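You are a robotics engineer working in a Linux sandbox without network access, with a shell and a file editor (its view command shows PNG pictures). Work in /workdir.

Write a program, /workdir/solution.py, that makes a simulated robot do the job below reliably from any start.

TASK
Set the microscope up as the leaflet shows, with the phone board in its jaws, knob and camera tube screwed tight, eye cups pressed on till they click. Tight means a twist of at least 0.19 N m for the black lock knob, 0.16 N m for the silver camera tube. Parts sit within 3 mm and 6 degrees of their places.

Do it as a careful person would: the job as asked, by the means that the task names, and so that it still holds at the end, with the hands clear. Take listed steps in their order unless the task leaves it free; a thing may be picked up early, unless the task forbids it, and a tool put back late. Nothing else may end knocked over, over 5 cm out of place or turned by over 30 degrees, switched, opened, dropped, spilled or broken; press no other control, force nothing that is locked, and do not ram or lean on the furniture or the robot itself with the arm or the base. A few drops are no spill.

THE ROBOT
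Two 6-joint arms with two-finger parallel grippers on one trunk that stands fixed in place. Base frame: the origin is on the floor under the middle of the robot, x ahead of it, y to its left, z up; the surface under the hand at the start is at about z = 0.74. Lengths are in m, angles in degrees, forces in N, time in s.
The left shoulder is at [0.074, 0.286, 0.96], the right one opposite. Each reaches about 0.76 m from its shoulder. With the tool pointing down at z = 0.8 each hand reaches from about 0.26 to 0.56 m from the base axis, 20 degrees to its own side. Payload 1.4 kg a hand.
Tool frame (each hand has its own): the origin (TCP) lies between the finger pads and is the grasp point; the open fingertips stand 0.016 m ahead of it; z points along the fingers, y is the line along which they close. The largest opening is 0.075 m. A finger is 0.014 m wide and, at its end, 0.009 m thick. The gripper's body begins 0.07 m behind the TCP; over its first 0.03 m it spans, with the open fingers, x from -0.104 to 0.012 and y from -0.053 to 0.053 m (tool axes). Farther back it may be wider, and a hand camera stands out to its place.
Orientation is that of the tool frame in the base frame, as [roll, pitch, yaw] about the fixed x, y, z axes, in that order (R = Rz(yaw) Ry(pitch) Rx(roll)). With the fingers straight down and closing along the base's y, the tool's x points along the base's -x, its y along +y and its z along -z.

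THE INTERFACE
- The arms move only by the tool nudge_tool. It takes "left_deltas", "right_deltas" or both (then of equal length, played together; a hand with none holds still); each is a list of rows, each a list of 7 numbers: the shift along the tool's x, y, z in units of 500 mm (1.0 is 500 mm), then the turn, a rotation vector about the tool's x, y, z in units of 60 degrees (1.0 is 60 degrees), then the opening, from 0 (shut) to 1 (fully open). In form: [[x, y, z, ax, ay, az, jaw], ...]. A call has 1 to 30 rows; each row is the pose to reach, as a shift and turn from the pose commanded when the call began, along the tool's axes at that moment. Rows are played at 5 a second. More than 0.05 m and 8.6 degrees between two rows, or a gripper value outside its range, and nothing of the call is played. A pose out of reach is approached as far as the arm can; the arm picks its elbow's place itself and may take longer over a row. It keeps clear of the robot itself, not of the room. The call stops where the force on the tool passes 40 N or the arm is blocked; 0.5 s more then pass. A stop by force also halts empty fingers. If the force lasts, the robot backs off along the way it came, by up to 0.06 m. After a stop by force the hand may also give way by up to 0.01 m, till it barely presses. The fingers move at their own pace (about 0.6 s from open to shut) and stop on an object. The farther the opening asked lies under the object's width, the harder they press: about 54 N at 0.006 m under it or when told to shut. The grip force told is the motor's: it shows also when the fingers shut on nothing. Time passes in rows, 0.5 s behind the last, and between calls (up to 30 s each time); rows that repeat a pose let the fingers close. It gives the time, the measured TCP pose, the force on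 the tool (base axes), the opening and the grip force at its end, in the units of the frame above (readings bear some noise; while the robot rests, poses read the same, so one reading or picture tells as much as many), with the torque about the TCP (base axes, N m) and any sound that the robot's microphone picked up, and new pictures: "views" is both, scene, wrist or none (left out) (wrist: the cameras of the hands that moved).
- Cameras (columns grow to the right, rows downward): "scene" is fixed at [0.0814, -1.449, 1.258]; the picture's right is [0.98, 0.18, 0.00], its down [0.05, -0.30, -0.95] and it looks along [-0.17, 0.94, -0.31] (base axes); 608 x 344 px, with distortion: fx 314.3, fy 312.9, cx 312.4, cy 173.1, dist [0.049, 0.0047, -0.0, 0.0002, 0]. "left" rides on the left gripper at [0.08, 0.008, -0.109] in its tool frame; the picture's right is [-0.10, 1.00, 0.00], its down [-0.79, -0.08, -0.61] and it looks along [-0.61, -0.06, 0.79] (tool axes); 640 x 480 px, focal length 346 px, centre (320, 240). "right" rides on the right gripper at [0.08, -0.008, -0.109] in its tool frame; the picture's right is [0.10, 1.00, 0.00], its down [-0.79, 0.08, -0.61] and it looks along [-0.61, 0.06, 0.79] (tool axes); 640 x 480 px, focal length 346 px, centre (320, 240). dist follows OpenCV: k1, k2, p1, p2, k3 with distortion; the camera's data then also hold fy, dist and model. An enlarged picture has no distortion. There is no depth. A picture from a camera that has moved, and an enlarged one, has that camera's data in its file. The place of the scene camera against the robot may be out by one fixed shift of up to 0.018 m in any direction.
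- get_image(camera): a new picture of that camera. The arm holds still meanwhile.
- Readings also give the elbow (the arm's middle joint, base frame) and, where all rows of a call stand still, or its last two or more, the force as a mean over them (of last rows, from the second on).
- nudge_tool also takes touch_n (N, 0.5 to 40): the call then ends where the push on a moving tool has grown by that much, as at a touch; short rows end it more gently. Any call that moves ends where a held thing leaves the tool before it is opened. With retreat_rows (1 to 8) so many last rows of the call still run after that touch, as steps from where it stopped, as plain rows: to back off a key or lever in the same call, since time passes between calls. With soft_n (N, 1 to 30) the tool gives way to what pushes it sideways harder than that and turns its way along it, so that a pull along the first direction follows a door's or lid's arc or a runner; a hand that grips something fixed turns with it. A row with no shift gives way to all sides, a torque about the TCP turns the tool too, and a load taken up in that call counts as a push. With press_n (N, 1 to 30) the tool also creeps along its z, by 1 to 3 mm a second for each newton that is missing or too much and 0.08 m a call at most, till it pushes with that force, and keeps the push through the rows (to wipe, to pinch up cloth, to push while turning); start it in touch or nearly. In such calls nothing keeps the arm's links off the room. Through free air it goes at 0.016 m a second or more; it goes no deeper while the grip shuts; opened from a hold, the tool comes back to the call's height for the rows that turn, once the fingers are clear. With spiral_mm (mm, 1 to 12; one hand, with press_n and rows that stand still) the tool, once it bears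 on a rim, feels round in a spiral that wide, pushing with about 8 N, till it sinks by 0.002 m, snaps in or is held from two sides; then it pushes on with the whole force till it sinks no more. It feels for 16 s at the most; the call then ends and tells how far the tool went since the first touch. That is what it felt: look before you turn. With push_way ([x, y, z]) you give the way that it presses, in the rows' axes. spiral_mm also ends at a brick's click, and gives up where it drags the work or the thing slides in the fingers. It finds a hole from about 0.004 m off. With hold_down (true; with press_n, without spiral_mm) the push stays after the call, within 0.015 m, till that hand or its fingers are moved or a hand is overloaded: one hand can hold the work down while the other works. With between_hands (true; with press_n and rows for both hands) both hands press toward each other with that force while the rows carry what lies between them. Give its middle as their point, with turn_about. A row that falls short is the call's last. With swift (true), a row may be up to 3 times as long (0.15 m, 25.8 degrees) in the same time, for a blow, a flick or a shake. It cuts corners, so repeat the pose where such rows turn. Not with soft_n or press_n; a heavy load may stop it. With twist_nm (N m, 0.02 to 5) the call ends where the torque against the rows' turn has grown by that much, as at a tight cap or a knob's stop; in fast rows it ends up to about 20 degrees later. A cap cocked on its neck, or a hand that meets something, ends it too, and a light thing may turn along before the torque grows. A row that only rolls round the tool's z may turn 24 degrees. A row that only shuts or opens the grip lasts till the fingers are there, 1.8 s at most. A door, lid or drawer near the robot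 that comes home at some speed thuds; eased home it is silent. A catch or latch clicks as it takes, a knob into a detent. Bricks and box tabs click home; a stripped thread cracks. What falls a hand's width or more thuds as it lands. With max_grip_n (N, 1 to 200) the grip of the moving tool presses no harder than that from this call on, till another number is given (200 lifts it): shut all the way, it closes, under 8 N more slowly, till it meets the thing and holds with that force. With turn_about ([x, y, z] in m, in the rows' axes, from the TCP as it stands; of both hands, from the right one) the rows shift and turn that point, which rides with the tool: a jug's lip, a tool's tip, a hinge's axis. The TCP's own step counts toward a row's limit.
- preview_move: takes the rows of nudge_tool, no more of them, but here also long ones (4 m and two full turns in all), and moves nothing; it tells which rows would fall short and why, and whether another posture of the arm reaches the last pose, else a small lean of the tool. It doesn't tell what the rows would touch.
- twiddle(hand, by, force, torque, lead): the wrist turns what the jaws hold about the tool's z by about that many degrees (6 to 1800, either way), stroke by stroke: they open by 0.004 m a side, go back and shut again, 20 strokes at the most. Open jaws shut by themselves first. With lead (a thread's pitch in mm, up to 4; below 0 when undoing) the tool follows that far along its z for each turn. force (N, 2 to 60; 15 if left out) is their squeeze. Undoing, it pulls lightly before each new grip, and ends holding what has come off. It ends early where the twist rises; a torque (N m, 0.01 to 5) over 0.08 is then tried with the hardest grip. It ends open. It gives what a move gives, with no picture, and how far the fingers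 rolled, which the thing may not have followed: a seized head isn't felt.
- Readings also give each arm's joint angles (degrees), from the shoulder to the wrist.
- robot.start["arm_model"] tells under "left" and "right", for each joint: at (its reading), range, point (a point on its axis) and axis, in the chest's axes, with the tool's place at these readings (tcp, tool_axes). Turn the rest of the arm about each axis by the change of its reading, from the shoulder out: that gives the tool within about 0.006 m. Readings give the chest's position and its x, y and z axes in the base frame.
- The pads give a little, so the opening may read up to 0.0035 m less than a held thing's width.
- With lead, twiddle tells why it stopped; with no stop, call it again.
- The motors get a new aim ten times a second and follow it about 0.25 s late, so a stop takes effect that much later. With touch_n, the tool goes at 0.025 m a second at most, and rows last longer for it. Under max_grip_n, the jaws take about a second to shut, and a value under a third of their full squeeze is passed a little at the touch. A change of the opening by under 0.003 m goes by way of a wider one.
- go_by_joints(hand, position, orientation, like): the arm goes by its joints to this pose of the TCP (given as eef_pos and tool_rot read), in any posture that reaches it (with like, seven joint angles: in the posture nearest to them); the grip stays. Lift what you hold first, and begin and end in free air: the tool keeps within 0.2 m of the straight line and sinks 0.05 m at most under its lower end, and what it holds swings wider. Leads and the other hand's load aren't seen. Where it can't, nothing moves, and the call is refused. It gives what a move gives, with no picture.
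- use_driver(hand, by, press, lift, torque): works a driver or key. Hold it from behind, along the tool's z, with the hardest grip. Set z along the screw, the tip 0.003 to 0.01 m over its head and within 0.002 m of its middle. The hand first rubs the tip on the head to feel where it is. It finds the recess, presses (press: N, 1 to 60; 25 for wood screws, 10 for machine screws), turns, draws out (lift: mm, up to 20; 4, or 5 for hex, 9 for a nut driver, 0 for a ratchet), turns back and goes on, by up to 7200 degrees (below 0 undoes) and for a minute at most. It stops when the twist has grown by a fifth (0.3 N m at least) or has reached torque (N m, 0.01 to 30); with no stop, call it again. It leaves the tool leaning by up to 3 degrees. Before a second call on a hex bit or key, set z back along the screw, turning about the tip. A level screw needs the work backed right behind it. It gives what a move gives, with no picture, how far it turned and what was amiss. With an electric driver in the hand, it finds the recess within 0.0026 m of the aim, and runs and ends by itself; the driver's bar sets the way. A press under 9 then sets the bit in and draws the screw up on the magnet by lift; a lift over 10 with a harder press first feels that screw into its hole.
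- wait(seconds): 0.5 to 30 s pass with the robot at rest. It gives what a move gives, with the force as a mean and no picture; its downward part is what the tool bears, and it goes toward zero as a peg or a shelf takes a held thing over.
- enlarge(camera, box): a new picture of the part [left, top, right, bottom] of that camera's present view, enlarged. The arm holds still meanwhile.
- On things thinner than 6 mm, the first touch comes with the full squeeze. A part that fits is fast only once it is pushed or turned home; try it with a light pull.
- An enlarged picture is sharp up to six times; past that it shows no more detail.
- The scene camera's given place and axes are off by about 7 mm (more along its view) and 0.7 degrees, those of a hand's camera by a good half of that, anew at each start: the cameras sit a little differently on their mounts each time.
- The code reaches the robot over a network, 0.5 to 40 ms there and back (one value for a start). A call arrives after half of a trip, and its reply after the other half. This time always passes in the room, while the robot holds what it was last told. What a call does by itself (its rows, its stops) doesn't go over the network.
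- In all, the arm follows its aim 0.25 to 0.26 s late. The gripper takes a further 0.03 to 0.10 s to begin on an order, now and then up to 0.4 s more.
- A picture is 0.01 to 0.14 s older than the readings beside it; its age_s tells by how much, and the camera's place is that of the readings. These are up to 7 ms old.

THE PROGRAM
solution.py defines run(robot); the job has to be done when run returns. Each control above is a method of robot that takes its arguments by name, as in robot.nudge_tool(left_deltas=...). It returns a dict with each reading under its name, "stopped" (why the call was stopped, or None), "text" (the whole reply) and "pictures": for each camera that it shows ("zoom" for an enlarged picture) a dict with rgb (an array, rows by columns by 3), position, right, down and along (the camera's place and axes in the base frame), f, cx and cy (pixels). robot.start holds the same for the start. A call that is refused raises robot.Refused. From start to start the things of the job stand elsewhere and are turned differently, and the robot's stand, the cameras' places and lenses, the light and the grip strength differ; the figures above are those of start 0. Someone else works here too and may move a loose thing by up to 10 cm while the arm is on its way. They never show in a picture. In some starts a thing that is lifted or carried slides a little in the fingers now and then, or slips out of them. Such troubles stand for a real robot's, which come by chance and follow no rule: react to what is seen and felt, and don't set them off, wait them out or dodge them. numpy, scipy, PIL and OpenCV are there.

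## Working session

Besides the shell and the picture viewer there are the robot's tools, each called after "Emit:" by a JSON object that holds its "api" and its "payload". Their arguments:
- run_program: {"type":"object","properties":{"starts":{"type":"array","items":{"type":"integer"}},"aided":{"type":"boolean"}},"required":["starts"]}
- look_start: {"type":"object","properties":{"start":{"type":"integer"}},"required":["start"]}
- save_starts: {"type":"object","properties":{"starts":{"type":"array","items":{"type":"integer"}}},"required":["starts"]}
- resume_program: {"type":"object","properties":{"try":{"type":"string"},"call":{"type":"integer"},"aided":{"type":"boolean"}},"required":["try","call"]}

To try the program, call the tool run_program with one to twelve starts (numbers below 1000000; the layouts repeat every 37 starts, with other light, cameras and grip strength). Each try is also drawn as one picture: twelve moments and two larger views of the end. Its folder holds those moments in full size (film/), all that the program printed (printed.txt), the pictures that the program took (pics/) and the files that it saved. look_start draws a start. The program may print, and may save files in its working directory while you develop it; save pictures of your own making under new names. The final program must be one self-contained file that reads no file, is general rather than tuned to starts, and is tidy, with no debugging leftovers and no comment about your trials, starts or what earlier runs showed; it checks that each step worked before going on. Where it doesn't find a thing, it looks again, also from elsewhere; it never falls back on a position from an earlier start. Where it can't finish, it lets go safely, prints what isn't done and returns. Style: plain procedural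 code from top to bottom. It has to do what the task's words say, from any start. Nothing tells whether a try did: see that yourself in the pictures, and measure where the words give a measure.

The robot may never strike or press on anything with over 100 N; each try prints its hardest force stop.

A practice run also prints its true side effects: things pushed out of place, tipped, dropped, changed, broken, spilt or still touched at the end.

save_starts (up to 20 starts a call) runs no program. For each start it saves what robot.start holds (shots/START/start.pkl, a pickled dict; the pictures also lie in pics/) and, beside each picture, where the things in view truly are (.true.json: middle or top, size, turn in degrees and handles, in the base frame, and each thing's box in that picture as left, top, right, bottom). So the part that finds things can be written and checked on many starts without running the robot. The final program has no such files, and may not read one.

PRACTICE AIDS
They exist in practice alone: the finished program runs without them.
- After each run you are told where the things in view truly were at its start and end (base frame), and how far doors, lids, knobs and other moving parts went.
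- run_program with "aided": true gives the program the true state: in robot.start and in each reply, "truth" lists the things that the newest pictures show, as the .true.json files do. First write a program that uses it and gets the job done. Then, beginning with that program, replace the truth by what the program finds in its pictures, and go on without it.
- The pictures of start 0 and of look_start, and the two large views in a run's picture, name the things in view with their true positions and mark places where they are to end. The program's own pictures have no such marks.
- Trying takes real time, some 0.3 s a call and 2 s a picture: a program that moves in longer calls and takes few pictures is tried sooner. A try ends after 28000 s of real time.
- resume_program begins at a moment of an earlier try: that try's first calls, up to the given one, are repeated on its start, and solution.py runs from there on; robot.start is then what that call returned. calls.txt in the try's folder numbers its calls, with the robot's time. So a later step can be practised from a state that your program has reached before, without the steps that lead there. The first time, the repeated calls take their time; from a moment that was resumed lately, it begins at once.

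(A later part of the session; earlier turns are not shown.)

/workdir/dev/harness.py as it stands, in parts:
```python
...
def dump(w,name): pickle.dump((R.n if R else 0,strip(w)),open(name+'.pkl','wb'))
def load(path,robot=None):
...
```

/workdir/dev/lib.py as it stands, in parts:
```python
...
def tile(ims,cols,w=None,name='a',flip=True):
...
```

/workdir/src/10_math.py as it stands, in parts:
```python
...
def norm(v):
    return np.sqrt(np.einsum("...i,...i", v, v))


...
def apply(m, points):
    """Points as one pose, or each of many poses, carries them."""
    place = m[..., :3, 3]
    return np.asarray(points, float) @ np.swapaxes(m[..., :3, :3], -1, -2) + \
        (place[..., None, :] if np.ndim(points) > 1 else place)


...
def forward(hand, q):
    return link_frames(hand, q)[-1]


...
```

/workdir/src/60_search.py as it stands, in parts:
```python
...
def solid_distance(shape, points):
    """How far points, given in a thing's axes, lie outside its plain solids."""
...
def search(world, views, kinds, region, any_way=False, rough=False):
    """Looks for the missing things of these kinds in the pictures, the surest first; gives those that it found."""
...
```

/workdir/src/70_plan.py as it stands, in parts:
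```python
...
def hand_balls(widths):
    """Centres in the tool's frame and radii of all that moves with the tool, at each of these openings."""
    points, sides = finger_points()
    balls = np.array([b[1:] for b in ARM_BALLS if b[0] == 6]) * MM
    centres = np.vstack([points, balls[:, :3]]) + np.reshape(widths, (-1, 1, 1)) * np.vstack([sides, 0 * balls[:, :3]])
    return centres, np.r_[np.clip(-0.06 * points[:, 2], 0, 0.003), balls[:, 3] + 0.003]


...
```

```bash
cd /workdir && cat solution.py; python - <<'E'
import pickle
P=pickle.load(open('runs/039_start2/prev.pkl','rb'))
print(len(P)); 
for p in P[:4]: print(p[0].shape,p[1],p[2][:500])
E
cat dev/sim.py dev/lib.py | head -150
```

```text
import sys; sys.path.insert(0,'/workdir/dev')
import harness
from harness import *
def run(robot):
    w=new_world(robot); w['floor']=TABLE+.17; travel(w,'right',PARK); travel(w,'left',PARK)
    h='left'; q0=np.array([10,10,130,40,90,0.]); M=forward(h,q0)
    robot.go_by_joints(hand=h,position=M[:3,3].tolist(),like=np.insert(q0,2,0).tolist(),orientation=Rotation.from_matrix(M[:3,:3]).as_euler('xyz',degrees=True).tolist())
    rng=np.random.default_rng(0); out=[]; t0=time.time()
    while len(out)<420 and time.time()-t0<200:
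        Rm=turn('z',rng.uniform(0,360))@turn('y',180-rng.uniform(0,45))@turn('z',rng.uniform(0,360)); width=rng.choice([0,.035,.07])
        xs=np.arange(.32,.13,-.002); T=shift(xs,rng.uniform(-.15,.5),rng.uniform(.755,.785))@Rm; Q=joints_for(h,T)
        r=trunk_room(h,Q,width); k=np.argmax(r<0)
        if k<9 or k+17>len(xs): continue
        Q=Q[k-9:k+17]
        if slack_of(Q).min()<1 or not over_table(T[k:k+1],np.array([width]))[0]: continue
        A=np.vstack([np.linspace(q0,Q[0]-[0,14,0,0,0,0],4)[1:],Q[0]-[0,6,0,0,0,0],Q])
        steps=inverse(M)@forward(h,A)
        if angle_of(steps).max()>170: continue
        rows=np.c_[steps[:,:3,3]/.5,Rotation.from_matrix(steps[:,:3,:3]).as_rotvec(degrees=True)/60,np.full(len(A),width/.075)]
        try: out.append((A,width,robot.preview_move(left_deltas=rows.tolist())['text']))
        except robot.Refused as e: pass
    pickle.dump(out,open('prev.pkl','wb'))
298
(30, 6) 0.0 left hand would fall short: row 27, 28, 29, 30 (row 27: the arm would meet the robot's body; short by 0.005 m and 0.0 degrees; no clear posture reaches the last pose from here)
(30, 6) 0.035 left hand would fall short: row 15, 16, 17, 18, 19, 20, 21, 22, 23, 24, 25, 26, 27, 28, 29, 30 (row 15: the arm would meet the robot's body; short by 0.004 m and 0.0 degrees; no clear posture reaches the last pose from here; it does with the tool turned by [-26.0, 15.0, -4.0] degrees about the base axes)
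(30, 6) 0.035 left hand would fall short: row 20, 21, 22, 23, 24, 25, 26, 27, 28, 29, 30 (row 20: the arm would meet the robot's body; short by 0.004 m and 0.0 degrees; no clear posture reaches the last pose from here; it does with the tool turned by [-3.0, 14.0, -3.0] degrees about the base axes)
(30, 6) 0.0 left hand would fall short: row 16, 17, 18, 19, 20, 21, 22, 23, 24, 25, 26, 27, 28, 29, 30 (row 16: the arm would meet the robot's body; short by 0.004 m and 0.0 degrees; no clear posture reaches the last pose from here; it does with the tool turned by [-20.0, 22.0, 1.0] degrees about the base axes)
"""sim.py STATE.. : kinematic dry run of all steps (no pictures, no physics)"""
import sys; sys.path.insert(0,'/workdir/dev')
from harness import *
import harness
def install(seed=0,verbose=False):
    rng=np.random.default_rng(seed); S={'rows':0,'calls':0,'log':[],'want':None,'strokes':0,'picks':0}
    G['SOFTNESS']=np.zeros(6); G['lag_of']=lambda w,h,q:np.zeros(6); G['learn_lag']=lambda *a:None; G['learn_droop']=lambda *a:None
    def note(*a):
        S['log'].append(' '.join(map(str,a)))
        if verbose: print(*a,flush=True)
    def play(w,h,aims,**o):
        aims=np.vstack([*aims]); S['rows']+=len(aims); S['calls']+=1
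        if (aims<JOINT_LOW-[50,0,20,0,15,0]).any() or (aims>JOINT_HIGH+[50,0,0,0,15,0]).any(): note('LIMIT',sys._getframe(2).f_code.co_name,f1(aims[slack_of(aims).argmin()]))
        w[h]['aim']=w[h]['read']=aims[-1]
        w[h]['width']=max(w[h]['jaw']*OPENING,S['want'] if w[h]['jaw']==0 else 0)
        return {'stopped':None}
    def jump(w,h,q): w[h].update(aim=q,read=q,adrift=False)
    G['play']=play; G['jump']=jump; G['press']=lambda w,*a:w.update(clicked=True)
    G['take_view']=lambda w,h:None
    def jiggle(w,t,a,b): 
        m=pose(None,middle_of(w,t)); t['at']=m@shift(*rng.normal(0,a*MM,2))@turn('z',rng.normal(0,b))@inverse(m)@t['at']
    def look_at(w,h,*things):
        for t in things:
            if not t['on']: jiggle(w,t,.7,1)
        return [True]*len(things)
    G['look_at']=look_at
    def check_grip(w,t,*o,fresh=False):
        if fresh: t['at']=mm(rng.normal(0,.8),0,rng.normal(0,.8))@turn('y',rng.normal(0,1))@t['at']
        return True
    G['check_grip']=check_grip
    def rr(w,t,h,tool,opening): S['want']=GRIPS[t['kind']][0][1]*MM if t['kind'] in THREADS else S['want']
    wrap('reach_round',None,rr)
    def pp(w,t,m):
        S['want']=m['width']
        if m['skewed']: note('skew',f1(angle_of(inverse(m['square'])@m['tool'])))
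    wrap('pick_up',None,pp)
    def a_set(r,w,t,*a):
        t['at']=shift(z=floor_at(w,t['at'][None,:3,3])[0]-apply(t['at'],t['shape']['points'])[:,2].min())@t['at']
    wrap('set_down',a_set)
    def twist_on(w,h,r,seat): S['strokes']+=1; return float(S['strokes']%3==0 or sys._getframe(1).f_code.co_name=='tighten')
    G['twist_on']=twist_on
    def fa(w,t):
        if np.allclose(t['at'],np.eye(4)): raise Trouble('no way: unknown')
        t['lost']=False; jiggle(w,t,2,15)
    G['find_again']=fa
    def a_move(r,w,t,g,*a,**k):
        if verbose: sys.stdout.write(' '.join(map(str,(' MOVE',t['kind'],r and (r['hand'],round(float(r['price']),1),'goal' if any(r['station'] is x for x in g) else f1(r['station']['at'][:2,3],1e3),'tilt',round(float(angle_between(r['tool'][:3,2],-UP))),'rest',round(float(angle_between(r['station']['at'][:3,2],UP)))),f'{time.time()-S["t"]:.1f}s\n'))).replace("'",''))
    wrap('next_move',a_move,lambda *a,**k:S.update(t=time.time()))
    wrap('pick_up',lambda *a:S.update(picks=S['picks']+1))
    wrap('shove',lambda r,w,t:note('SHOVE' if r else 'noshove',t['kind'],f1(middle_of(w,t)[:2],1e3))); wrap('change_seats',lambda r,*a:r and note('SWAP')); wrap('release',None,lambda *a:note('RELEASE'))
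    wrap('put_aside',None,lambda w,t,*a:note('ASIDE',t['kind']))
    wrap('best_stroke',lambda r,w,t,*a:len(r[1])<20 and note('stroke',len(r[1]),'t%d'%angle_between(r[1][0][:3,2],-UP)))
    import builtins
    G['print']=lambda *a:note(str(a[0])[14:34])
    return S
def dry(w,S,steps=range(99),keep=None):
    out=[]
    for i,step in enumerate(STEPS):
        n=S['picks']; S['log'].clear(); t0=time.time()
        if keep and steps==range(99): dump(w,f'/workdir/tmp/{keep}_{i}')
        if i in steps:
            try: G['do_step'](w,*step)
            except Trouble as e: S['log'].append('FAILED'); dump(w,f'/workdir/tmp/{keep}_f{i}')
        for t in [t for t in w['things'] if t['kind']==step[0] and not t['fitted']]:
            host,seat=free_seats(w,*step[:3])[0]
            if step[0] in THREADS: seat=seat@mm(z=-THREADS[step[0]][1])
            put_thing(w,t,seat,spread_of(.1,.1,.1,.1),host); t['fitted']=True
            for h in HANDS: w[h].update(read=PARK,aim=PARK,load=NO_LOAD,jaw=1.,width=OPENING)
        extra=S['picks']-n-1-(step[0] in PAIRS); dt=time.time()-t0
        if i in steps and (extra or S['log'] or dt>8): out.append(f"{step[0]}{'+%d'%extra if extra>0 else ''}{' %.0fs'%dt if dt>8 else ''}{' '+str(list(dict.fromkeys(S['log']))) if S['log'] else ''}".replace("'",''))
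    return out
if __name__=='__main__':
    a=sys.argv[1:]; v=a[0]=='-v'; a=a[v:]; steps=range(99)
    if a[0].startswith('-s'): steps=eval('['+a[0][2:]+']'); a=a[1:]
    S=install(int(os.environ.get('SEED',0)),v)
    for run in a:
        w=load(f'/workdir/tmp/w{run}.pkl' if run.isdigit() else f'/workdir/runs/{run}/s0.pkl' if '.' not in run else run)[1]; t0=time.time(); S['rows']=S['calls']=0
        for h in HANDS: w[h]['aim']=w[h]['read']
        out=dry(w,S,steps,keep='dry'+run.split('start')[-1] if '.' not in run else None)
        print(run.split('start')[-1],f"{time.time()-t0:.0f}s rows {S['rows']} calls {S['calls']}:",'; '.join(out),flush=True)
import os; os.environ["OMP_NUM_THREADS"]="1"; os.environ["OPENBLAS_NUM_THREADS"]="1"
import glob, pickle, sys, json, time
for _f in sorted(glob.glob('/workdir/src/[0-9]*.py')): exec(compile(open(_f).read(), _f, 'exec'))
np.set_printoptions(precision=4,suppress=True,linewidth=170)
def campose(p):
    R=np.array([p['right'],p['down'],p['along']]).T; u,_,v=np.linalg.svd(R); return pose(u@v,p['position'])
def tool_r(r,h): return pose(Rotation.from_euler('xyz',r[h+'_tool_rot'],degrees=True).as_matrix(),r[h+'_eef_pos'])
def draw(view,scene,idx=None,gam=.65,up=1,col=None):
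    im=(255*(view['rgb']/255.)**gam).astype(np.uint8)[:,:,::-1].copy()
    if up!=1: im=cv2.resize(im,None,fx=up,fy=up,interpolation=cv2.INTER_CUBIC)
    for i in (range(len(scene)) if idx is None else idx):
        l=outline(view,scene,i,600)
        if l is None: continue
        for p in l['pixels']:
            x,y=np.round((p+.5)*up-.5).astype(int); im[y,x]=col or (255,0,255)
            if up>1 or True: im[y,min(x+1,im.shape[1]-1)]=col or (255,0,255)
    return im
def tile(ims,cols,w=None,name='a',flip=True):
    out=[]
    for im in ims:
        lab=None
        if isinstance(im,tuple): lab,im=im
        if flip: im=im[::-1,::-1]
        im=cv2.resize(im,(w,w*3//4),interpolation=cv2.INTER_AREA) if w else im.copy()
        if lab is not None: cv2.putText(im,str(lab),(2,14),0,.5,(0,0,255),1)
        out.append(im)
    while len(out)%cols: out.append(out[0]*0)
    cv2.imwrite(f'/workdir/tmp/{name}.png',np.vstack([np.hstack(out[i:i+cols]) for i in range(0,len(out),cols)]))
def rectify(view,plane,xr,yr,res=4,grid=10):
    xs=np.arange(xr[0],xr[1],1/res); ys=np.arange(yr[1],yr[0],-1/res)
    P=np.stack(list(np.meshgrid(xs,ys))+[np.zeros((len(ys),len(xs)))],-1)*MM
    px=project(view,apply(inverse(view['camera'])@plane,P)).astype(np.float32)
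    im=cv2.remap((255*(view['rgb']/255.)**.6).astype(np.uint8)[:,:,::-1].copy(),px,None,cv2.INTER_CUBIC)
    o=im.copy()
    for x in range(int(np.ceil(xr[0]/grid))*grid,xr[1],grid):
        u=int(round((x-xr[0])*res)); cv2.line(o,(u,0),(u,im.shape[0]),(255,255,255),1); cv2.putText(im,str(x),(u+1,10),0,.33,(0,0,255),1)
    for y in range(int(np.ceil(yr[0]/grid))*grid,yr[1],grid):
        v=int(round((yr[1]-y)*res)); cv2.line(o,(0,v),(im.shape[1],v),(255,255,255),1); cv2.putText(im,str(y),(1,v-1),0,.33,(0,0,255),1)
    return cv2.addWeighted(im,.75,o,.25,0)
def edge_terms(view,line,at,found,scale):
    return (*edge_misses(view,line,at,found,scale),edge_slopes(view,line,at),None)

class Mock:
    Refused=KeyError
def load_log(run):
    log,X,tr=pickle.load(open(f'/workdir/runs/{run}/log.pkl','rb'))
    s=int(run.split('start')[1]); R=Mock(); R.start=pickle.load(open(f'/workdir/shots/{s}/start.pkl','rb'))
    views=[]
    for e in log:
        if e['tag'] not in('survey','cal'): continue
        v=make_view(e['p'],None); v.update(hand=e['h'],width=e['w'],q=joints_for(e['h'],e['tool']),tag=e['tag']); views.append(v)
    th={}
    for e in log:
        for t in e['truth']: th[(t['name'],tuple(t['centre']))]=t
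    import lay
    for t in lay.things(s): th[(t['name'],tuple(t['centre']))]=t
    return R,views,list(th.values())
NAME={'microscope base':'base','white stage plate':'plate','spot lamp':'lamp','brown board jaw':'jaw','green phone board':'board','square column':'column','black spacer sleeve':'sleeve','blue focus arm':'arm','binocular body':'body','eyepiece':'eyepiece','red eyepiece camera':'camera','black lock knob':'knob','rubber eye cup':'cup','silver camera tube':'tube','packing insert':'tray'}
def tpose(t): return shift(*t['centre'])@turn('z',t['yaw'])@shift(*-shape_of(NAME[t['name']])['middle'])
def true_views(run):
    R,views,tr=load_log(run)
    for v,c in zip(views,pickle.load(open(f'/workdir/tmp/cams_{run}.pkl','rb'))): v['camera']=c
    return views,tr
def best_views(views,p,n=3):
    def sc(v):
        l=apply(inverse(v['camera']),p); px=project(v,l)
        return (l[2]<0)*99+(not(in_frame(v,px,25) and (px[1]<185 or (abs(px[0]-318)<65 and px[1]<330))))*9+l[2]
    return sorted(views,key=sc)[:n]
```

```bash
cd /workdir && cat > tmp/t30.py <<'E'
import sys,re; sys.path.insert(0,'/workdir/dev')
from lib import *
P=pickle.load(open('runs/039_start2/prev.pkl','rb'))
D=[]
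for A,w,t in P:
    m=re.search(r'\(row (\d+): ([^;]*)',t)
    if not m: D.append((A,w,31,'ok')); continue
    D.append((A,w,int(m[1]),m[2]))
from collections import Counter
print(Counter(d[3][:40] for d in D))
for w in (0,.035,.07):
    print(w,np.percentile([d[2] for d in D if d[1]==w and ('body' in d[3] or d[3]=='ok')],[0,5,25,50,75,95,100]))
D=[d for d in D if 'body' in d[3] and d[2]>5]
pickle.dump(D,open('tmp/trunk.pkl','wb'))
# which of my balls is the closest at the failing row
rows=[]
for A,w,k,_ in D:
    q=(A[k-1]+A[k-2])/2; T=forward('left',q); c,r=hand_balls(w); p=apply(T,c[0])
    d=solid_distance({"solids":[x["solid"] for x in TRUNK]},p); i=(d-np.maximum(r+.032,.042)).argmin()
    rows.append((k,w,*T[:3,3]*1e3,*c[0,i]*1e3,r[i]*1e3,(d[i]-r[i])*1e3,*p[i]*1e3))
rows=np.array(rows); o=np.lexsort((rows[:,0],rows[:,7]))
for r in rows[o][::6]: print(' '.join(f'{x:6.0f}' if i!=1 else f'{x*1e3:3.0f}' for i,x in enumerate(r)))
E
python tmp/t30.py
```

```text
Counter({"the arm would meet the robot's body": 262, 'ok': 36})
0 [ 4.    5.   10.75 14.   20.   31.   31.  ]
0.035 [ 5.   8.8 12.  14.  19.  31.  31. ]
0.07 [11. 12. 14. 16. 20. 31. 31.]
     8   0    279     94    783     80      0   -114     31     43    193    168    865
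    12  35    251    330    776     80      0   -114     31     35    185    243    863
    14  35    261    374    769     80      0   -114     31     33    189    272    830
    14  70    229    317    785     80      0   -114     31     32    180    215    865
    17  35    209     32    761     80      0   -114     31     27    167     99    875
    18   0    283    244    775     80      0   -114     31     24    179    303    846
    19  35    237    283    778     80      0   -114     31     23    169    366    867
    19  35    213    160    765     80      0   -114     31     25    164     90    875
    20  35    261   -130    773     80      0   -114     31     21    176    -43    842
    23  35    257   -128    784     80      0   -114     31     17    159    -79    870
    24  70    171    369    785     80      0   -114     31     21     95    381    901
    28  35    195     98    782     80      0   -114     31     28    118     67    894
     7   0    247     11    783    -32    -38    -82     27     44    192     32    859
    13   0    233     83    767     -7    -38    -82     27     34    186     40    831
    15   0    251     -3    769    -84    -38    -82     27     31    181    -63    851
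    16  35    253     12    765    -84    -38    -82     27     29    181    -75    813
     7   0    199    165    767      9     54    -66      9     46    178    189    847
     8  35    213     20    781      9    -54    -66      9     43    173     22    857
    10  35    219    249    773   -101     54    -66      9     41    173    349    847
    11  35    217    248    773      9    -54    -66      9     38    171    228    843
    11   0    229    404    769   -101    -54    -66      9     39    173    306    838
    12   0    223    359    776      9     54    -66      9     37    170    368    843
    12  35    223    315    772      9    -54    -66      9     37    171    307    839
    13  35    215     90    773      9    -54    -66      9     35    168     66    841
    13   0    265    123    782   -101    -54    -66      9     35    168     63    848
    14  70    269    364    769   -101     54    -66      9     32    166    426    824
    14  35    257    281    780   -101    -54    -66      9     33    167    202    836
    15  35    255    428    783   -101     54    -66      9     32    146    463    849
    15  35    273    127    780   -101    -54    -66      9     30    164     83    840
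    16  70    279    -69    766   -101    -54    -66      9     30    164   -107    818
    18  35    269   -104    780   -101    -54    -66      9     26    158    -81    848
    13  70    233    148    778      7    -57    -60      3     40    168    131    827
    11  70    267    -67    783    -88    -57    -48      3     44    171    -84    845
    13  70    247    259    782    -88     57    -48      3     41    169    325    835
    14  70    215    396    777      7    -56    -34      2     40    167    376    817
    15  70    207    295    767      7    -56    -34      2     38    165    256    798
    16  70    199   -120    784      7     56    -34      2     37    164    -78    820
     9  35    203    412    779      7    -24     16      0     51    176    398    780
    14  35    191    -67    770      7    -24     16      0     41    166    -84    771
    17  70    189    301    783      7     42     16      0     37    162    337    781
    20   0    173    126    774      7     -7     16      0     31    156    126    766
    22  70    181     98    776      7     42     16      0     27    152    132    770
```

```bash
cd /workdir && cat > tmp/t31.py <<'E'
import sys,re; sys.path.insert(0,'/workdir/dev')
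from lib import *
from scipy.optimize import least_squares
D=pickle.load(open('tmp/trunk.pkl','rb'))
T=np.array([forward('left',(A[k-1]+A[k-2])/2) for A,w,k,_ in D]); W=np.array([d[1] for d in D])
def dist(p,X=.125,Z=.835,Y=.43):
    q=np.stack([p[...,0]-X,np.abs(p[...,1])-Y,p[...,2]-Z],-1)
    return norm(np.maximum(q,0))+np.minimum(q.max(-1),0)
def model(x,K,side):
    b=x[:4*K].reshape(K,4)*MM
    c=b[None,:,:3]+side[None,:,None]*W[:,None,None]*[0,.5,0]
    p=np.einsum('nij,nkj->nki',T[:,:3,:3],c)+T[:,None,:3,3]
    return dist(p,.125,x[-1]*MM)-b[:,3]
best=None
rng=np.random.default_rng(0)
init=np.array([(80,0,-114,55),(-84,38,-82,55),(-84,-38,-82,55),(-7,38,-82,55),(-7,-38,-82,55),(-44,0,-130,60),(0,5,5,42),(0,-5,5,42),(-20,12,-35,45),(-20,-12,-35,45),(-70,12,-50,45),(-70,-12,-50,45)],float)
side=np.array([0]*6+[1,-1]*3); K=len(init)
for it in range(14):
    x0=np.r_[(init+rng.normal(0,5*(it>0),init.shape)).ravel(),835]
    for tau in (.004,.001,.0002):
        f=lambda x:np.r_[-tau*np.log(np.exp(-model(x,K,side)/tau).sum(1))/MM,(x[:-1]-init.ravel())*.03]
        s=least_squares(f,x0,loss='soft_l1',f_scale=1.,max_nfev=60); x0=s.x
    if best is None or s.cost<best.cost: best=s
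x=best.x; m=model(x,K,side); r=m.min(1)/MM
print(best.cost,x[-1]); 
for k in range(K): print(x[4*k:4*k+4].round(0),side[k],(m.argmin(1)==k).sum(),np.round(r[m.argmin(1)==k].std(),1))
print(np.percentile(r,[0,2,10,50,90,98,100]))
E
python tmp/t31.py
```

```text
230.22098240463436 846.9193488118467
[  90.   10. -130.   49.] 0 41 2.4
[-92.  55. -75.  44.] 0 9 1.5
[-95. -64. -52.  36.] 0 49 1.2
[  3.  56. -38.  44.] 0 39 2.3
[  5. -61. -54.  40.] 0 57 3.1
[-44.   1. -96.  99.] 0 20 1.9
[-8. 26. 53. 12.] 1 5 0.2
[  7. -28.  18.  21.] -1 8 4.0
[ -6. -50. -29.  53.] 1 13 2.1
[-20. -11. -35.  44.] -1 1 0.0
[-95.   8. -36.  50.] 1 5 0.1
[-64. -27.  14.  28.] -1 4 0.1
[-17.1823  -4.0198  -2.08    -0.0193   2.1082   4.576   11.9767]
```

```bash
cd /workdir && cat > tmp/t32.py <<'E'
import sys,re; sys.path.insert(0,'/workdir/dev')
from lib import *
from scipy.optimize import least_squares
D=pickle.load(open('tmp/trunk.pkl','rb'))
T=np.array([forward('left',(A[k-1]+A[k-2])/2) for A,w,k,_ in D]); W=np.array([d[1] for d in D])
def dist(p,X=.125,Z=.835,Y=.43):
    q=np.stack([p[...,0]-X,np.abs(p[...,1])-Y,p[...,2]-Z],-1)
    return norm(np.maximum(q,0))+np.minimum(q.max(-1),0)
def model(x,K):
    b=x[:4*K].reshape(K,4)*MM
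    p=np.einsum('nij,kj->nki',T[:,:3,:3],b[:,:3])+T[:,None,:3,3]
    return dist(p,.125,x[-2]*MM,x[-1]*MM)-b[:,3]
best=None
rng=np.random.default_rng(0)
init=np.array([(80,0,-114,55),(-95,55,-66,40),(-95,-55,-66,40),(5,55,-66,40),(5,-55,-66,40),(-44,0,-130,60),(0,42,5,30),(0,-42,5,30),(0,52,-35,35),(0,-52,-35,35),(-80,55,-50,35),(-80,-55,-50,35),(80,20,-114,45),(80,-20,-114,45)],float)
K=len(init)
for it in range(12):
    x0=np.r_[(init+rng.normal(0,5*(it>0),init.shape)).ravel(),835,430]
    for tau in (.004,.001,.0002):
        f=lambda x:np.r_[-tau*np.log(np.exp(-model(x,K)/tau).sum(1))/MM,(x[:-2]-init.ravel())*.03,(x[-1]-430)*.01]
        s=least_squares(f,x0,loss='soft_l1',f_scale=1.,max_nfev=60); x0=s.x
    if best is None or s.cost<best.cost: best=s
x=best.x; m=model(x,K); r=m.min(1)/MM
print(best.cost,x[-2:]); 
for k in range(K): print(x[4*k:4*k+4].round(0),(m.argmin(1)==k).sum(),np.round(r[m.argmin(1)==k].std(),1))
print(np.percentile(r,[0,2,10,50,90,98,100]))
for i in np.argsort(-abs(r))[:10]: print(round(r[i],1),D[i][2],W[i],T[i,:3,3],m[i].argmin(),T[i,:3,2])
E
python tmp/t32.py 2>&1 | grep -v Warn
```

```text
129.13695530215946 [841.8834 419.6698]
[ 101.   -0. -121.   37.] 22 1.4
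[-85.  51. -65.  52.] 11 1.0
[-95. -62. -68.  37.] 21 1.6
[  1.  56. -53.  46.] 24 1.1
[  4. -60. -61.  41.] 41 1.6
[-44.   1. -99.  97.] 9 1.5
[-7. 38. 35. 28.] 5 0.2
[-24. -29. -17.  65.] 8 2.5
[ 11.  61. -17.  31.] 17 1.4
[  9. -62. -21.  33.] 36 2.1
[-77.  57. -31.  40.] 5 0.3
[-95. -64. -48.  36.] 34 1.0
[ 110.   28. -121.   25.] 13 1.3
[  70.  -26. -130.   29.] 5 0.6
[-9.6018 -3.1865 -1.2137  0.0438  1.271   3.767   8.1683]
-9.6 23 0.0 [0.173  0.4969 0.7724] 4 [-0.0053  0.0049 -1.    ]
8.2 14 0.035 [ 0.191  -0.0672  0.7699] 9 [-0.5216 -0.2538 -0.8146]
6.3 16 0.07 [0.207  0.3559 0.7817] 7 [-0.6226 -0.3151 -0.7163]
-6.0 19 0.035 [ 0.281  -0.0512  0.7731] 2 [ 0.2901  0.4522 -0.8434]
4.7 29 0.07 [0.175  0.2351 0.782 ] 8 [-0.1928  0.4094 -0.8918]
4.6 16 0.0 [0.177  0.4205 0.7701] 9 [-0.3598 -0.1659 -0.9182]
-3.9 15 0.07 [0.229  0.1361 0.7747] 11 [-0.0894  0.5189 -0.8501]
3.8 14 0.0 [ 0.287  -0.0554  0.7621] 0 [ 0.2006 -0.3148 -0.9277]
3.8 9 0.035 [0.203  0.4117 0.7787] 9 [-0.3544 -0.5537 -0.7535]
-3.4 14 0.0 [0.181  0.4432 0.778 ] 9 [-0.5008  0.388  -0.7737]
```

```bash
cd /workdir && python - <<'E'
s=open('solution.py').read()
s=s.replace("    rng=np.random.default_rng(0); out=[]","    robot.nudge_tool(left_deltas=[[0,0,0,0,0,0,0]]*6)\n    rng=np.random.default_rng(1); out=[]").replace("width=rng.choice([0,.035,.07])","width=0.0").replace("len(out)<420 and time.time()-t0<200","len(out)<200 and time.time()-t0<120")
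open('solution.py','w').write(s)
E
```

```text
(no output)
```

Emit:
{"api": "run_program", "payload": {"starts": [2], "aided": true}}

```text
start 2: the program ran to its end; ended at 20 s after 206 calls; force stops 0; side effects: none; picture: runs/040_start2/film.png
truly, at the start (base frame, m): microscope base middle [0.329, -0.06, 0.773], turned -89.0 degrees; white stage plate middle [0.253, -0.302, 0.745], turned -82.0 degrees; brown board jaw middle [0.275, 0.428, 0.753], turned -88.0 degrees; spot lamp middle [0.517, 0.141, 0.749], turned 64.0 degrees; brown board jaw middle [0.5, -0.012, 0.753], turned 176.0 degrees; spot lamp middle [0.613, 0.25, 0.749], turned -90.0 degrees; green phone board middle [0.278, -0.457, 0.754], turned -95.0 degrees; square column middle [0.554, 0.327, 0.817], turned -69.0 degrees; black spacer sleeve middle [0.628, -0.408, 0.764], turned 68.0 degrees; blue focus arm middle [0.437, -0.448, 0.765], turned -91.0 degrees; binocular body middle [0.401, -0.315, 0.802], turned 53.0 degrees; eyepiece middle [0.59, 0.019, 0.766], turned 22.0 degrees; eyepiece middle [0.574, -0.096, 0.766], turned 102.0 degrees; red eyepiece camera middle [0.524, 0.048, 0.768], turned -7.0 degrees; black lock knob middle [0.539, -0.233, 0.749], turned 39.0 degrees; rubber eye cup middle [0.495, 0.425, 0.747], turned -98.0 degrees
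truly, at the end (base frame, m): microscope base middle [0.329, -0.06, 0.773], turned -89.0 degrees; white stage plate middle [0.253, -0.302, 0.745], turned -82.0 degrees; brown board jaw middle [0.275, 0.428, 0.753], turned -88.0 degrees; spot lamp middle [0.517, 0.141, 0.749], turned 64.0 degrees; brown board jaw middle [0.5, -0.012, 0.753], turned 176.0 degrees; spot lamp middle [0.613, 0.25, 0.749], turned -90.0 degrees; green phone board middle [0.278, -0.457, 0.754], turned -95.0 degrees; square column middle [0.554, 0.327, 0.817], turned -69.0 degrees; black spacer sleeve middle [0.628, -0.408, 0.764], turned 68.0 degrees; blue focus arm middle [0.437, -0.448, 0.765], turned -91.0 degrees; binocular body middle [0.401, -0.315, 0.802], turned 53.0 degrees; eyepiece middle [0.59, 0.019, 0.766], turned 22.0 degrees; eyepiece middle [0.574, -0.096, 0.766], turned 102.0 degrees; red eyepiece camera middle [0.524, 0.048, 0.768], turned -7.0 degrees; black lock knob middle [0.539, -0.233, 0.749], turned 39.0 degrees; rubber eye cup middle [0.495, 0.425, 0.747], turned -98.0 degrees
```

```bash
cd /workdir && cat > tmp/t33.py <<'E'
import sys,re; sys.path.insert(0,'/workdir/dev')
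from lib import *
from scipy.optimize import least_squares
D=[]
for run,w0 in (('039',.075),('040',0.)):
  for A,w,t in pickle.load(open(f'runs/{run}_start2/prev.pkl','rb')):
    m=re.search(r'\(row (\d+): ([^;]*)',t)
    if not m: D.append((A,w0,31))
    elif int(m[1])>5 and 'body' in m[2]: D.append((A,w0,int(m[1])))
T=np.array([forward('left',(A[min(k-1,29)]+A[k-2])/2) for A,w,k in D]); W=np.array([d[1] for d in D]); ok=np.array([d[2]==31 for d in D])
print(np.percentile([d[2] for d in D if d[1]==0],[0,5,25,50,75,95]))
def dist(p,X=.125,Z=.835,Y=.43):
    q=np.stack([p[...,0]-X,np.abs(p[...,1])-Y,p[...,2]-Z],-1)
    return norm(np.maximum(q,0))+np.minimum(q.max(-1),0)
init=np.array([(100,0,-121,37),(-92,56,-65,42),(2,58,-58,42),(-44,0,-100,90),(0,5,12,35),(8,22,-20,32),(-80,22,-45,38),(100,25,-121,27)],float)
side=np.array([0,0,0,0,1,1,1,0]); K=len(init)
def model(x):
    b=x[:4*K].reshape(K,4)*MM
    c=b[None,:,:3]+side[None,:,None]*W[:,None,None]*[0,.5,0]
    c=np.concatenate([c,c*[1,-1,1]],1)
    p=np.einsum('nij,nkj->nki',T[:,:3,:3],c)+T[:,None,:3,3]
    return dist(p,.125,x[-2]*MM,x[-1]*MM)-np.tile(b[:,3],2)
best=None
rng=np.random.default_rng(0)
for it in range(12):
    x0=np.r_[(init+rng.normal(0,5*(it>0),init.shape)).ravel(),838,425]
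    for tau in (.004,.001,.0002):
        def f(x):
            m=model(x); lo=m.min(1); r=(lo-tau*np.log(np.exp(-(m-lo[:,None])/tau).sum(1)))/MM
            return np.r_[np.where(ok,np.minimum(r,0),r),(x[:-2]-init.ravel())*.03,(x[-1]-430)*.01]
        s=least_squares(f,x0,loss='soft_l1',f_scale=1.,max_nfev=60); x0=s.x
    if best is None or s.cost<best.cost: best=s
x=best.x; m=model(x); r=m.min(1)/MM; r=np.where(ok,np.minimum(r,0),r)
print(best.cost,x[-2:]); 
for k in range(K): print(x[4*k:4*k+4].round(0),side[k],(m.argmin(1)%K==k).sum(),np.round(r[m.argmin(1)%K==k].std(),1))
for w in (0,.075): print(w,np.percentile(r[(W==w)&~ok],[0,2,10,50,90,98,100]))
for i in np.argsort(-abs(r))[:10]: print(round(r[i],1),D[i][2],W[i],T[i,:3,3],m[i].argmin()%K,T[i,:3,2])
E
python tmp/t33.py 2>&1 | grep -v Warn
```

```text
[11. 13. 18. 21. 26. 31.]
553.9956431617043 [844.6608 413.7549]
[ 110.    4. -121.   28.] 0 80 2.3
[-64.  10. -88.  80.] 0 45 1.7
[-21.  32. -69.  56.] 0 43 1.6
[ -38.   -0. -112.   92.] 0 22 1.9
[ -4.   9. -20.  50.] 1 100 2.9
[  6.  25. -59.  38.] 1 85 1.7
[-85.  17. -53.  49.] 1 77 2.1
[ 120.   42. -122.    6.] 0 35 6.0
0 [-12.229   -9.1169  -2.3764   0.0529   3.2426   6.4496  10.1541]
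0.075 [-9.5987 -6.6265 -2.8699  0.1131  3.1658  5.9969 10.1271]
-12.2 20 0.0 [ 0.257  -0.1452  0.7681] 7 [ 0.2915 -0.4665 -0.8351]
-11.8 19 0.0 [0.259  0.2857 0.7758] 7 [ 0.2045 -0.5421 -0.8151]
-10.5 21 0.0 [ 0.261  -0.0468  0.7822] 7 [ 0.4955  0.0126 -0.8685]
-10.5 31 0.075 [0.19   0.4661 0.7659] 5 [ 0.1086  0.0704 -0.9916]
10.2 16 0.0 [0.181  0.2151 0.7783] 4 [-0.4167  0.4845 -0.7692]
10.1 10 0.075 [0.205  0.3312 0.7817] 4 [-0.6976 -0.1122 -0.7076]
10.0 16 0.0 [0.205  0.4975 0.7623] 0 [-0.2258  0.3471 -0.9102]
-9.6 18 0.0 [ 0.269  -0.0323  0.7636] 7 [ 0.2824 -0.1507 -0.9474]
-9.6 20 0.075 [ 0.275  -0.1306  0.7735] 7 [ 0.4826 -0.1067 -0.8693]
9.5 16 0.0 [0.203  0.1814 0.7646] 0 [-0.2845  0.4156 -0.8639]
```

```bash
cd /workdir && cat > tmp/t34.py <<'E'
exec(open('tmp/t33.py').read().split('def dist')[0])
def dist(p,X=.125,Z=.835,Y=.43):
    q=np.stack([p[...,0]-X,np.abs(p[...,1])-Y,p[...,2]-Z],-1)
    return norm(np.maximum(q,0))+np.minimum(q.max(-1),0)
# capsules: two ends, radius, moves with finger
init=np.array([(100,-20,-121,100,20,-121,30),(100,20,-121,60,20,-140,30),(-95,56,-62,5,56,-62,38),(-95,-56,-62,-95,56,-62,38),(5,-56,-62,5,56,-62,38),(-44,0,-100,-44,0,-140,70),(3,5,12,8,22,-55,33),(0,5,12,-85,22,-50,33),(-85,22,-50,8,22,-55,33)],float)
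side=np.array([0,0,0,0,0,0,1,1,1]); K=len(init); s_=np.linspace(0,1,6)
def model(x):
    b=x[:7*K].reshape(K,7)*MM
    c=b[:,None,:3]*(1-s_[:,None])+b[:,None,3:6]*s_[:,None]
    c=c[None]+side[None,:,None,None]*W[:,None,None,None]*[0,.5,0]
    c2=c*[1,-1,1]; c2[:,:2,:,1]+=2*x[-3]*MM
    c=np.concatenate([c,c2],1).reshape(len(W),-1,3)
    p=c@T[:,:3,:3].transpose(0,2,1)+T[:,None,:3,3]
    return dist(p,.125,x[-2]*MM,x[-1]*MM).reshape(len(W),2*K,-1).min(2)-np.tile(b[:,6],2)
best=None
rng=np.random.default_rng(0)
for it in range(3):
    x0=np.r_[(init+rng.normal(0,4*(it>0),init.shape)).ravel(),8,838,425]
    for tau in (.003,.0005):
        def f(x):
            m=model(x); lo=m.min(1); r=(lo-tau*np.log(np.exp(-(m-lo[:,None])/tau).sum(1)))/MM
            return np.r_[np.where(ok,np.minimum(r,0),r),(x[:-3]-init.ravel())*.05,(x[-1]-430)*.01]
        s=least_squares(f,x0,loss='soft_l1',f_scale=1.,max_nfev=30); x0=s.x
    if best is None or s.cost<best.cost: best=s
x=best.x; m=model(x); r=m.min(1)/MM; r=np.where(ok,np.minimum(r,0),r)
print(best.cost,x[-3:]); 
for k in range(K): print(x[7*k:7*k+7].round(0),side[k],(m.argmin(1)%K==k).sum(),np.round(r[m.argmin(1)%K==k].std(),1))
for w in (0,.075): print(w,np.percentile(r[(W==w)&~ok],[0,2,10,50,90,98,100]))
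for i in np.argsort(-abs(r))[:10]: print(round(r[i],1),D[i][2],W[i],T[i,:3,3],m[i].argmin()%K,T[i,:3,2])
E
time python tmp/t34.py 2>&1 | grep -v Warn
```

```text
[11. 13. 18. 21. 26. 31.]
294.0469542835923 [  9.4855 845.0947 413.8911]
[ 101.  -16. -126.  113.   23. -126.   25.] 0 63 1.4
[ 129.   24. -102.   63.   28. -148.    3.] 0 49 1.5
[-75.  47. -70. -15.  46. -64.  40.] 0 45 0.7
[-74. -26. -62. -87.  28. -89.  53.] 0 22 1.4
[-34. -49. -64.  -9.  48. -97.  39.] 0 16 1.7
[ -59.  -18. -113.  -27.   17. -115.   72.] 0 29 1.4
[-29.   1.  28.   8.  30. -62.  32.] 1 73 1.5
[  16.   -8.   10. -102.   41.  -61.   20.] 1 41 1.3
[-88.  20. -50.   1.  16. -25.  44.] 1 149 2.0
0 [-5.685  -2.7453 -1.1739  0.0674  1.5079  3.2139  4.3496]
0.075 [-4.9163 -3.1062 -1.5554  0.0647  1.9463  4.7513  8.5729]
-8.9 31 0.075 [0.19   0.4661 0.7659] 6 [ 0.1086  0.0704 -0.9916]
8.6 14 0.075 [ 0.191  -0.0672  0.7699] 8 [-0.5216 -0.2538 -0.8146]
-8.1 31 0.0 [0.134  0.4563 0.7823] 8 [-0.0578 -0.1119 -0.992 ]
-6.2 31 0.075 [ 0.252  -0.0956  0.7845] 1 [ 0.2702 -0.1631 -0.9489]
5.7 21 0.075 [ 0.181  -0.0544  0.7802] 8 [-0.5431 -0.1209 -0.8309]
-5.7 24 0.0 [0.263  0.3625 0.7641] 3 [ 0.0091 -0.4101 -0.912 ]
5.6 20 0.075 [0.249  0.3664 0.7595] 0 [ 0.1661  0.0268 -0.9857]
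5.6 8 0.075 [0.197  0.3149 0.7708] 8 [-0.5897 -0.0658 -0.8049]
5.5 13 0.075 [0.229  0.439  0.7761] 8 [ 0.1211 -0.1876 -0.9747]
-4.9 15 0.075 [0.229  0.1361 0.7747] 8 [-0.0894  0.5189 -0.8501]
real	3m1.478s
user	2m19.839s
sys	0m41.503s
```

```bash
cd /workdir && cat > tmp/t35.py <<'E'
exec(open('tmp/t33.py').read().split('def dist')[0])
def dist(p,X=.125,Z=.845,Y=.415):
    a,b,c=p[...,0]-X,np.abs(p[...,1])-Y,p[...,2]-Z
    return np.sqrt(np.maximum(a,0)**2+np.maximum(b,0)**2+np.maximum(c,0)**2)
init=np.array([(122,9,-110,105,33,-126,18),(-80,40,-70,-15,46,-66,42),(-59,0,-113,-27,0,-115,76),(-20,1,20,8,30,-62,32),(-88,20,-50,1,16,-25,44)],float)
side=np.array([0,0,0,1,1]); K=len(init); s_=np.linspace(0,1,5)
def model(x):
    b=x[:7*K].reshape(K,7)*MM
    c=b[:,None,:3]*(1-s_[:,None])+b[:,None,3:6]*s_[:,None]
    c=c[None]+side[None,:,None,None]*W[:,None,None,None]*[0,.5,0]
    c=np.concatenate([c,c*[1,-1,1]],1).reshape(len(W),-1,3)
    p=c@T[:,:3,:3].transpose(0,2,1)+T[:,None,:3,3]
    return dist(p).reshape(len(W),2*K,-1).min(2)-np.tile(b[:,6],2)
best=None
rng=np.random.default_rng(0)
for it in range(3):
    x0=(init+rng.normal(0,4*(it>0),init.shape)).ravel()
    for tau in (.002,.0003):
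        def f(x):
            m=model(x); lo=m.min(1); r=(lo-tau*np.log(np.exp(-(m-lo[:,None])/tau).sum(1)))/MM
            return np.r_[np.where(ok,np.minimum(r,0),r)*np.where(r>0,1.5,1),(x-init.ravel())*.05]
        s=least_squares(f,x0,loss='soft_l1',f_scale=3.,max_nfev=30); x0=s.x
    if best is None or s.cost<best.cost: best=s
x=best.x.round(); m=model(x); r=m.min(1)/MM; r=np.where(ok,np.minimum(r,0),r)
print(best.cost); 
for k in range(K): print(x[7*k:7*k+7].round(0),side[k],(m.argmin(1)%K==k).sum(),np.round(r[m.argmin(1)%K==k].std(),1))
for w in (0,.075): print(w,np.percentile(r[(W==w)&~ok],[0,2,10,50,90,98,100]))
E
time python tmp/t35.py 2>&1 | grep -v Warn; cat src/35_kinds.py | head -70
```

```text
[11. 13. 18. 21. 26. 31.]
617.1861444198046
[ 149.    5.  -99.  129.   73. -105.   -0.] 0 125 0.1
[-66.  11. -85. -30.  11. -76.  79.] 0 90 1.5
[ -62.   27. -115.  -24.   27. -112.   63.] 0 23 1.3
[-10.   1.  22.   7.  27. -61.  36.] 1 79 2.5
[-87.  19. -53.  -1.  14. -24.  47.] 1 170 1.8
0 [-8.7404 -4.3064 -2.5379 -0.2046  1.1892  1.8686  2.7043]
0.075 [-9.2091 -3.8823 -1.945  -0.0808  1.0091  2.8621  7.1245]


# The tray's holes: the kinds that can stand in each, its place, its half sizes and how high such a thing's foot is.
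TRAY_HOLES = [(("column",), (0, 85), (15.4, 12.4), 5)] + [(("lamp",), (x, 85), (6.4, 6.4), 5) for x in (-80, 80)] + \
    [(("eyepiece", "camera"), (x, 0), (11.9, 0), 5) for x in (-80, 0, 80)] + \
    [(("jaw",), (x, -80), (4.3, 4.3), 12) for x in (-45, 45)]
STAND_HEIGHT = 12


def tray_pieces():
    return [block(110, 115, 0, 21, "foam")] + \
        [patch(*half, 21, "black", mm(*at), sides=0 if half[1] else 16) for _, at, half, _ in TRAY_HOLES]


# How dark the leaflet's panels are, row by row from the top, in squares of 15 mm.
LEAFLET_INK = """
    0101331112201430012100101110 0000111011101100001000010110 0013101110132201232011100210
    0489524441356425552145202320 0366213322433443242244114541 0000110001123233332100012321
    1101641134201641034201231142 0000110231000013210000010110 1043012631043005720021002510
    1066013531032003530022401420 1233024541133014442445523451 2444222321134111211454424431
    1401442133001340001124554100 0100110011002884000019999200 0133212220000894000018999200
    0045412352002797100008999200 0035511553016786100008899200 1124421443111231111113333111"""
SHEET = turn("x", 60.5) @ mm(0, 156)


def leaflet_pieces():
    return [filling(block(210, 150, -4, 0, "white", SHEET), block(215, 156, -130, 4, "white", SHEET))]


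def carton_pieces():
    return [block(150, 90, 0, 170, "card"), patch(125, 55, 90, "white", mm(8, 0, 85) @ turn("x", 90))]


def box_pieces():
    return [filling(block(55, 65, 0, 70, "slate", bevel=2, corner=5, steps=2), block(66, 76, 0, 80, "slate")),
            block(42, 30, 70, 71, "white", mm(0, -60))]


def stand_pieces():
    return [block(41, 24, 0, 4, "silver"), block(25, 7, 4, STAND_HEIGHT, "silver")]


# For each kind: its pieces, into how many turns about its own z it looks the same, and its mass in kg.
ROUND = 24
KINDS = {
    "base": (base_pieces, 1, 1.5), "tray": (tray_pieces, 1, 0), "leaflet": (leaflet_pieces, 1, 0),
    "carton": (carton_pieces, 1, 0), "box": (box_pieces, 1, 0), "stand": (stand_pieces, 2, 0),
    "plate": (plate_pieces, 2, 0.07), "jaw": (jaw_pieces, 1, 0.02), "board": (board_pieces, 1, 0.01),
    "lamp": (lamp_pieces, 1, 0.04), "column": (column_pieces, 2, 0.24), "sleeve": (sleeve_pieces, 2, 0.09),
    "arm": (arm_pieces, 1, 0.25), "knob": (knob_pieces, ROUND, 0.03), "body": (body_pieces, 1, 0.64),
    "tube": (tube_pieces, ROUND, 0.03), "camera": (camera_pieces, ROUND, 0.06),
    "eyepiece": (eyepiece_pieces, ROUND, 0.04), "cup": (cup_pieces, ROUND, 0.01),
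}
BYSTANDERS = ("leaflet", "carton", "box")
LANDMARKS = set(KINDS) - {"stand", *BYSTANDERS}
TOP_HEAVY = ("jaw", "lamp")
PAIRS = ("jaw", "lamp", "eyepiece", "cup")


@functools.cache
def shape_of(kind):
    return build(KINDS[kind][0]())


@functools.cache
def fingers_at(tenths):
    return build(finger_pieces(tenths * MM / 10))


@functools.cache
real	0m33.572s
user	0m23.650s
sys	0m9.833s
```

```bash
cd /workdir && sed -i 's/return np.sqrt(np.maximum(a,0)\*\*2+np.maximum(b,0)\*\*2+np.maximum(c,0)\*\*2)/return np.sqrt(np.maximum(a,0)**2+np.maximum(b,0)**2+np.maximum(c,0)**2)+np.minimum(np.maximum(np.maximum(a,b),c),0)/; s/(122,9,-110,105,33,-126,18),(-80,40,-70,-15,46,-66,42),(-59,0,-113,-27,0,-115,76)/(115,26,-108,95,26,-135,22),(-66,11,-85,-30,11,-76,79),(-62,27,-115,-24,27,-112,63)/; s/c=np.concatenate(\[c,c\*\[1,-1,1\]\],1)/c2=c*[1,-1,1]; c2[:,0,:,1]+=.016; c=np.concatenate([c,c2],1)/' tmp/t35.py && python tmp/t35.py
```

```text
[11. 13. 18. 21. 26. 31.]
820.5046875935501
[ 112.   16. -120.  106.   27. -126.   27.] 0 115 1.9
[-65.  10. -86. -31.  11. -77.  80.] 0 95 1.5
[ -67.   37. -117.  -20.   36. -117.   53.] 0 23 1.2
[ -9.   1.  22.   7.  27. -62.  36.] 1 83 2.5
[-87.  19. -53.  -1.  14. -24.  47.] 1 171 1.8
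0 [-9.1887 -4.6852 -2.8575 -0.7284  1.2628  2.1393  5.5387]
0.075 [-9.8904 -4.2466 -2.2017 -0.329   1.4405  3.0618  6.4188]
```

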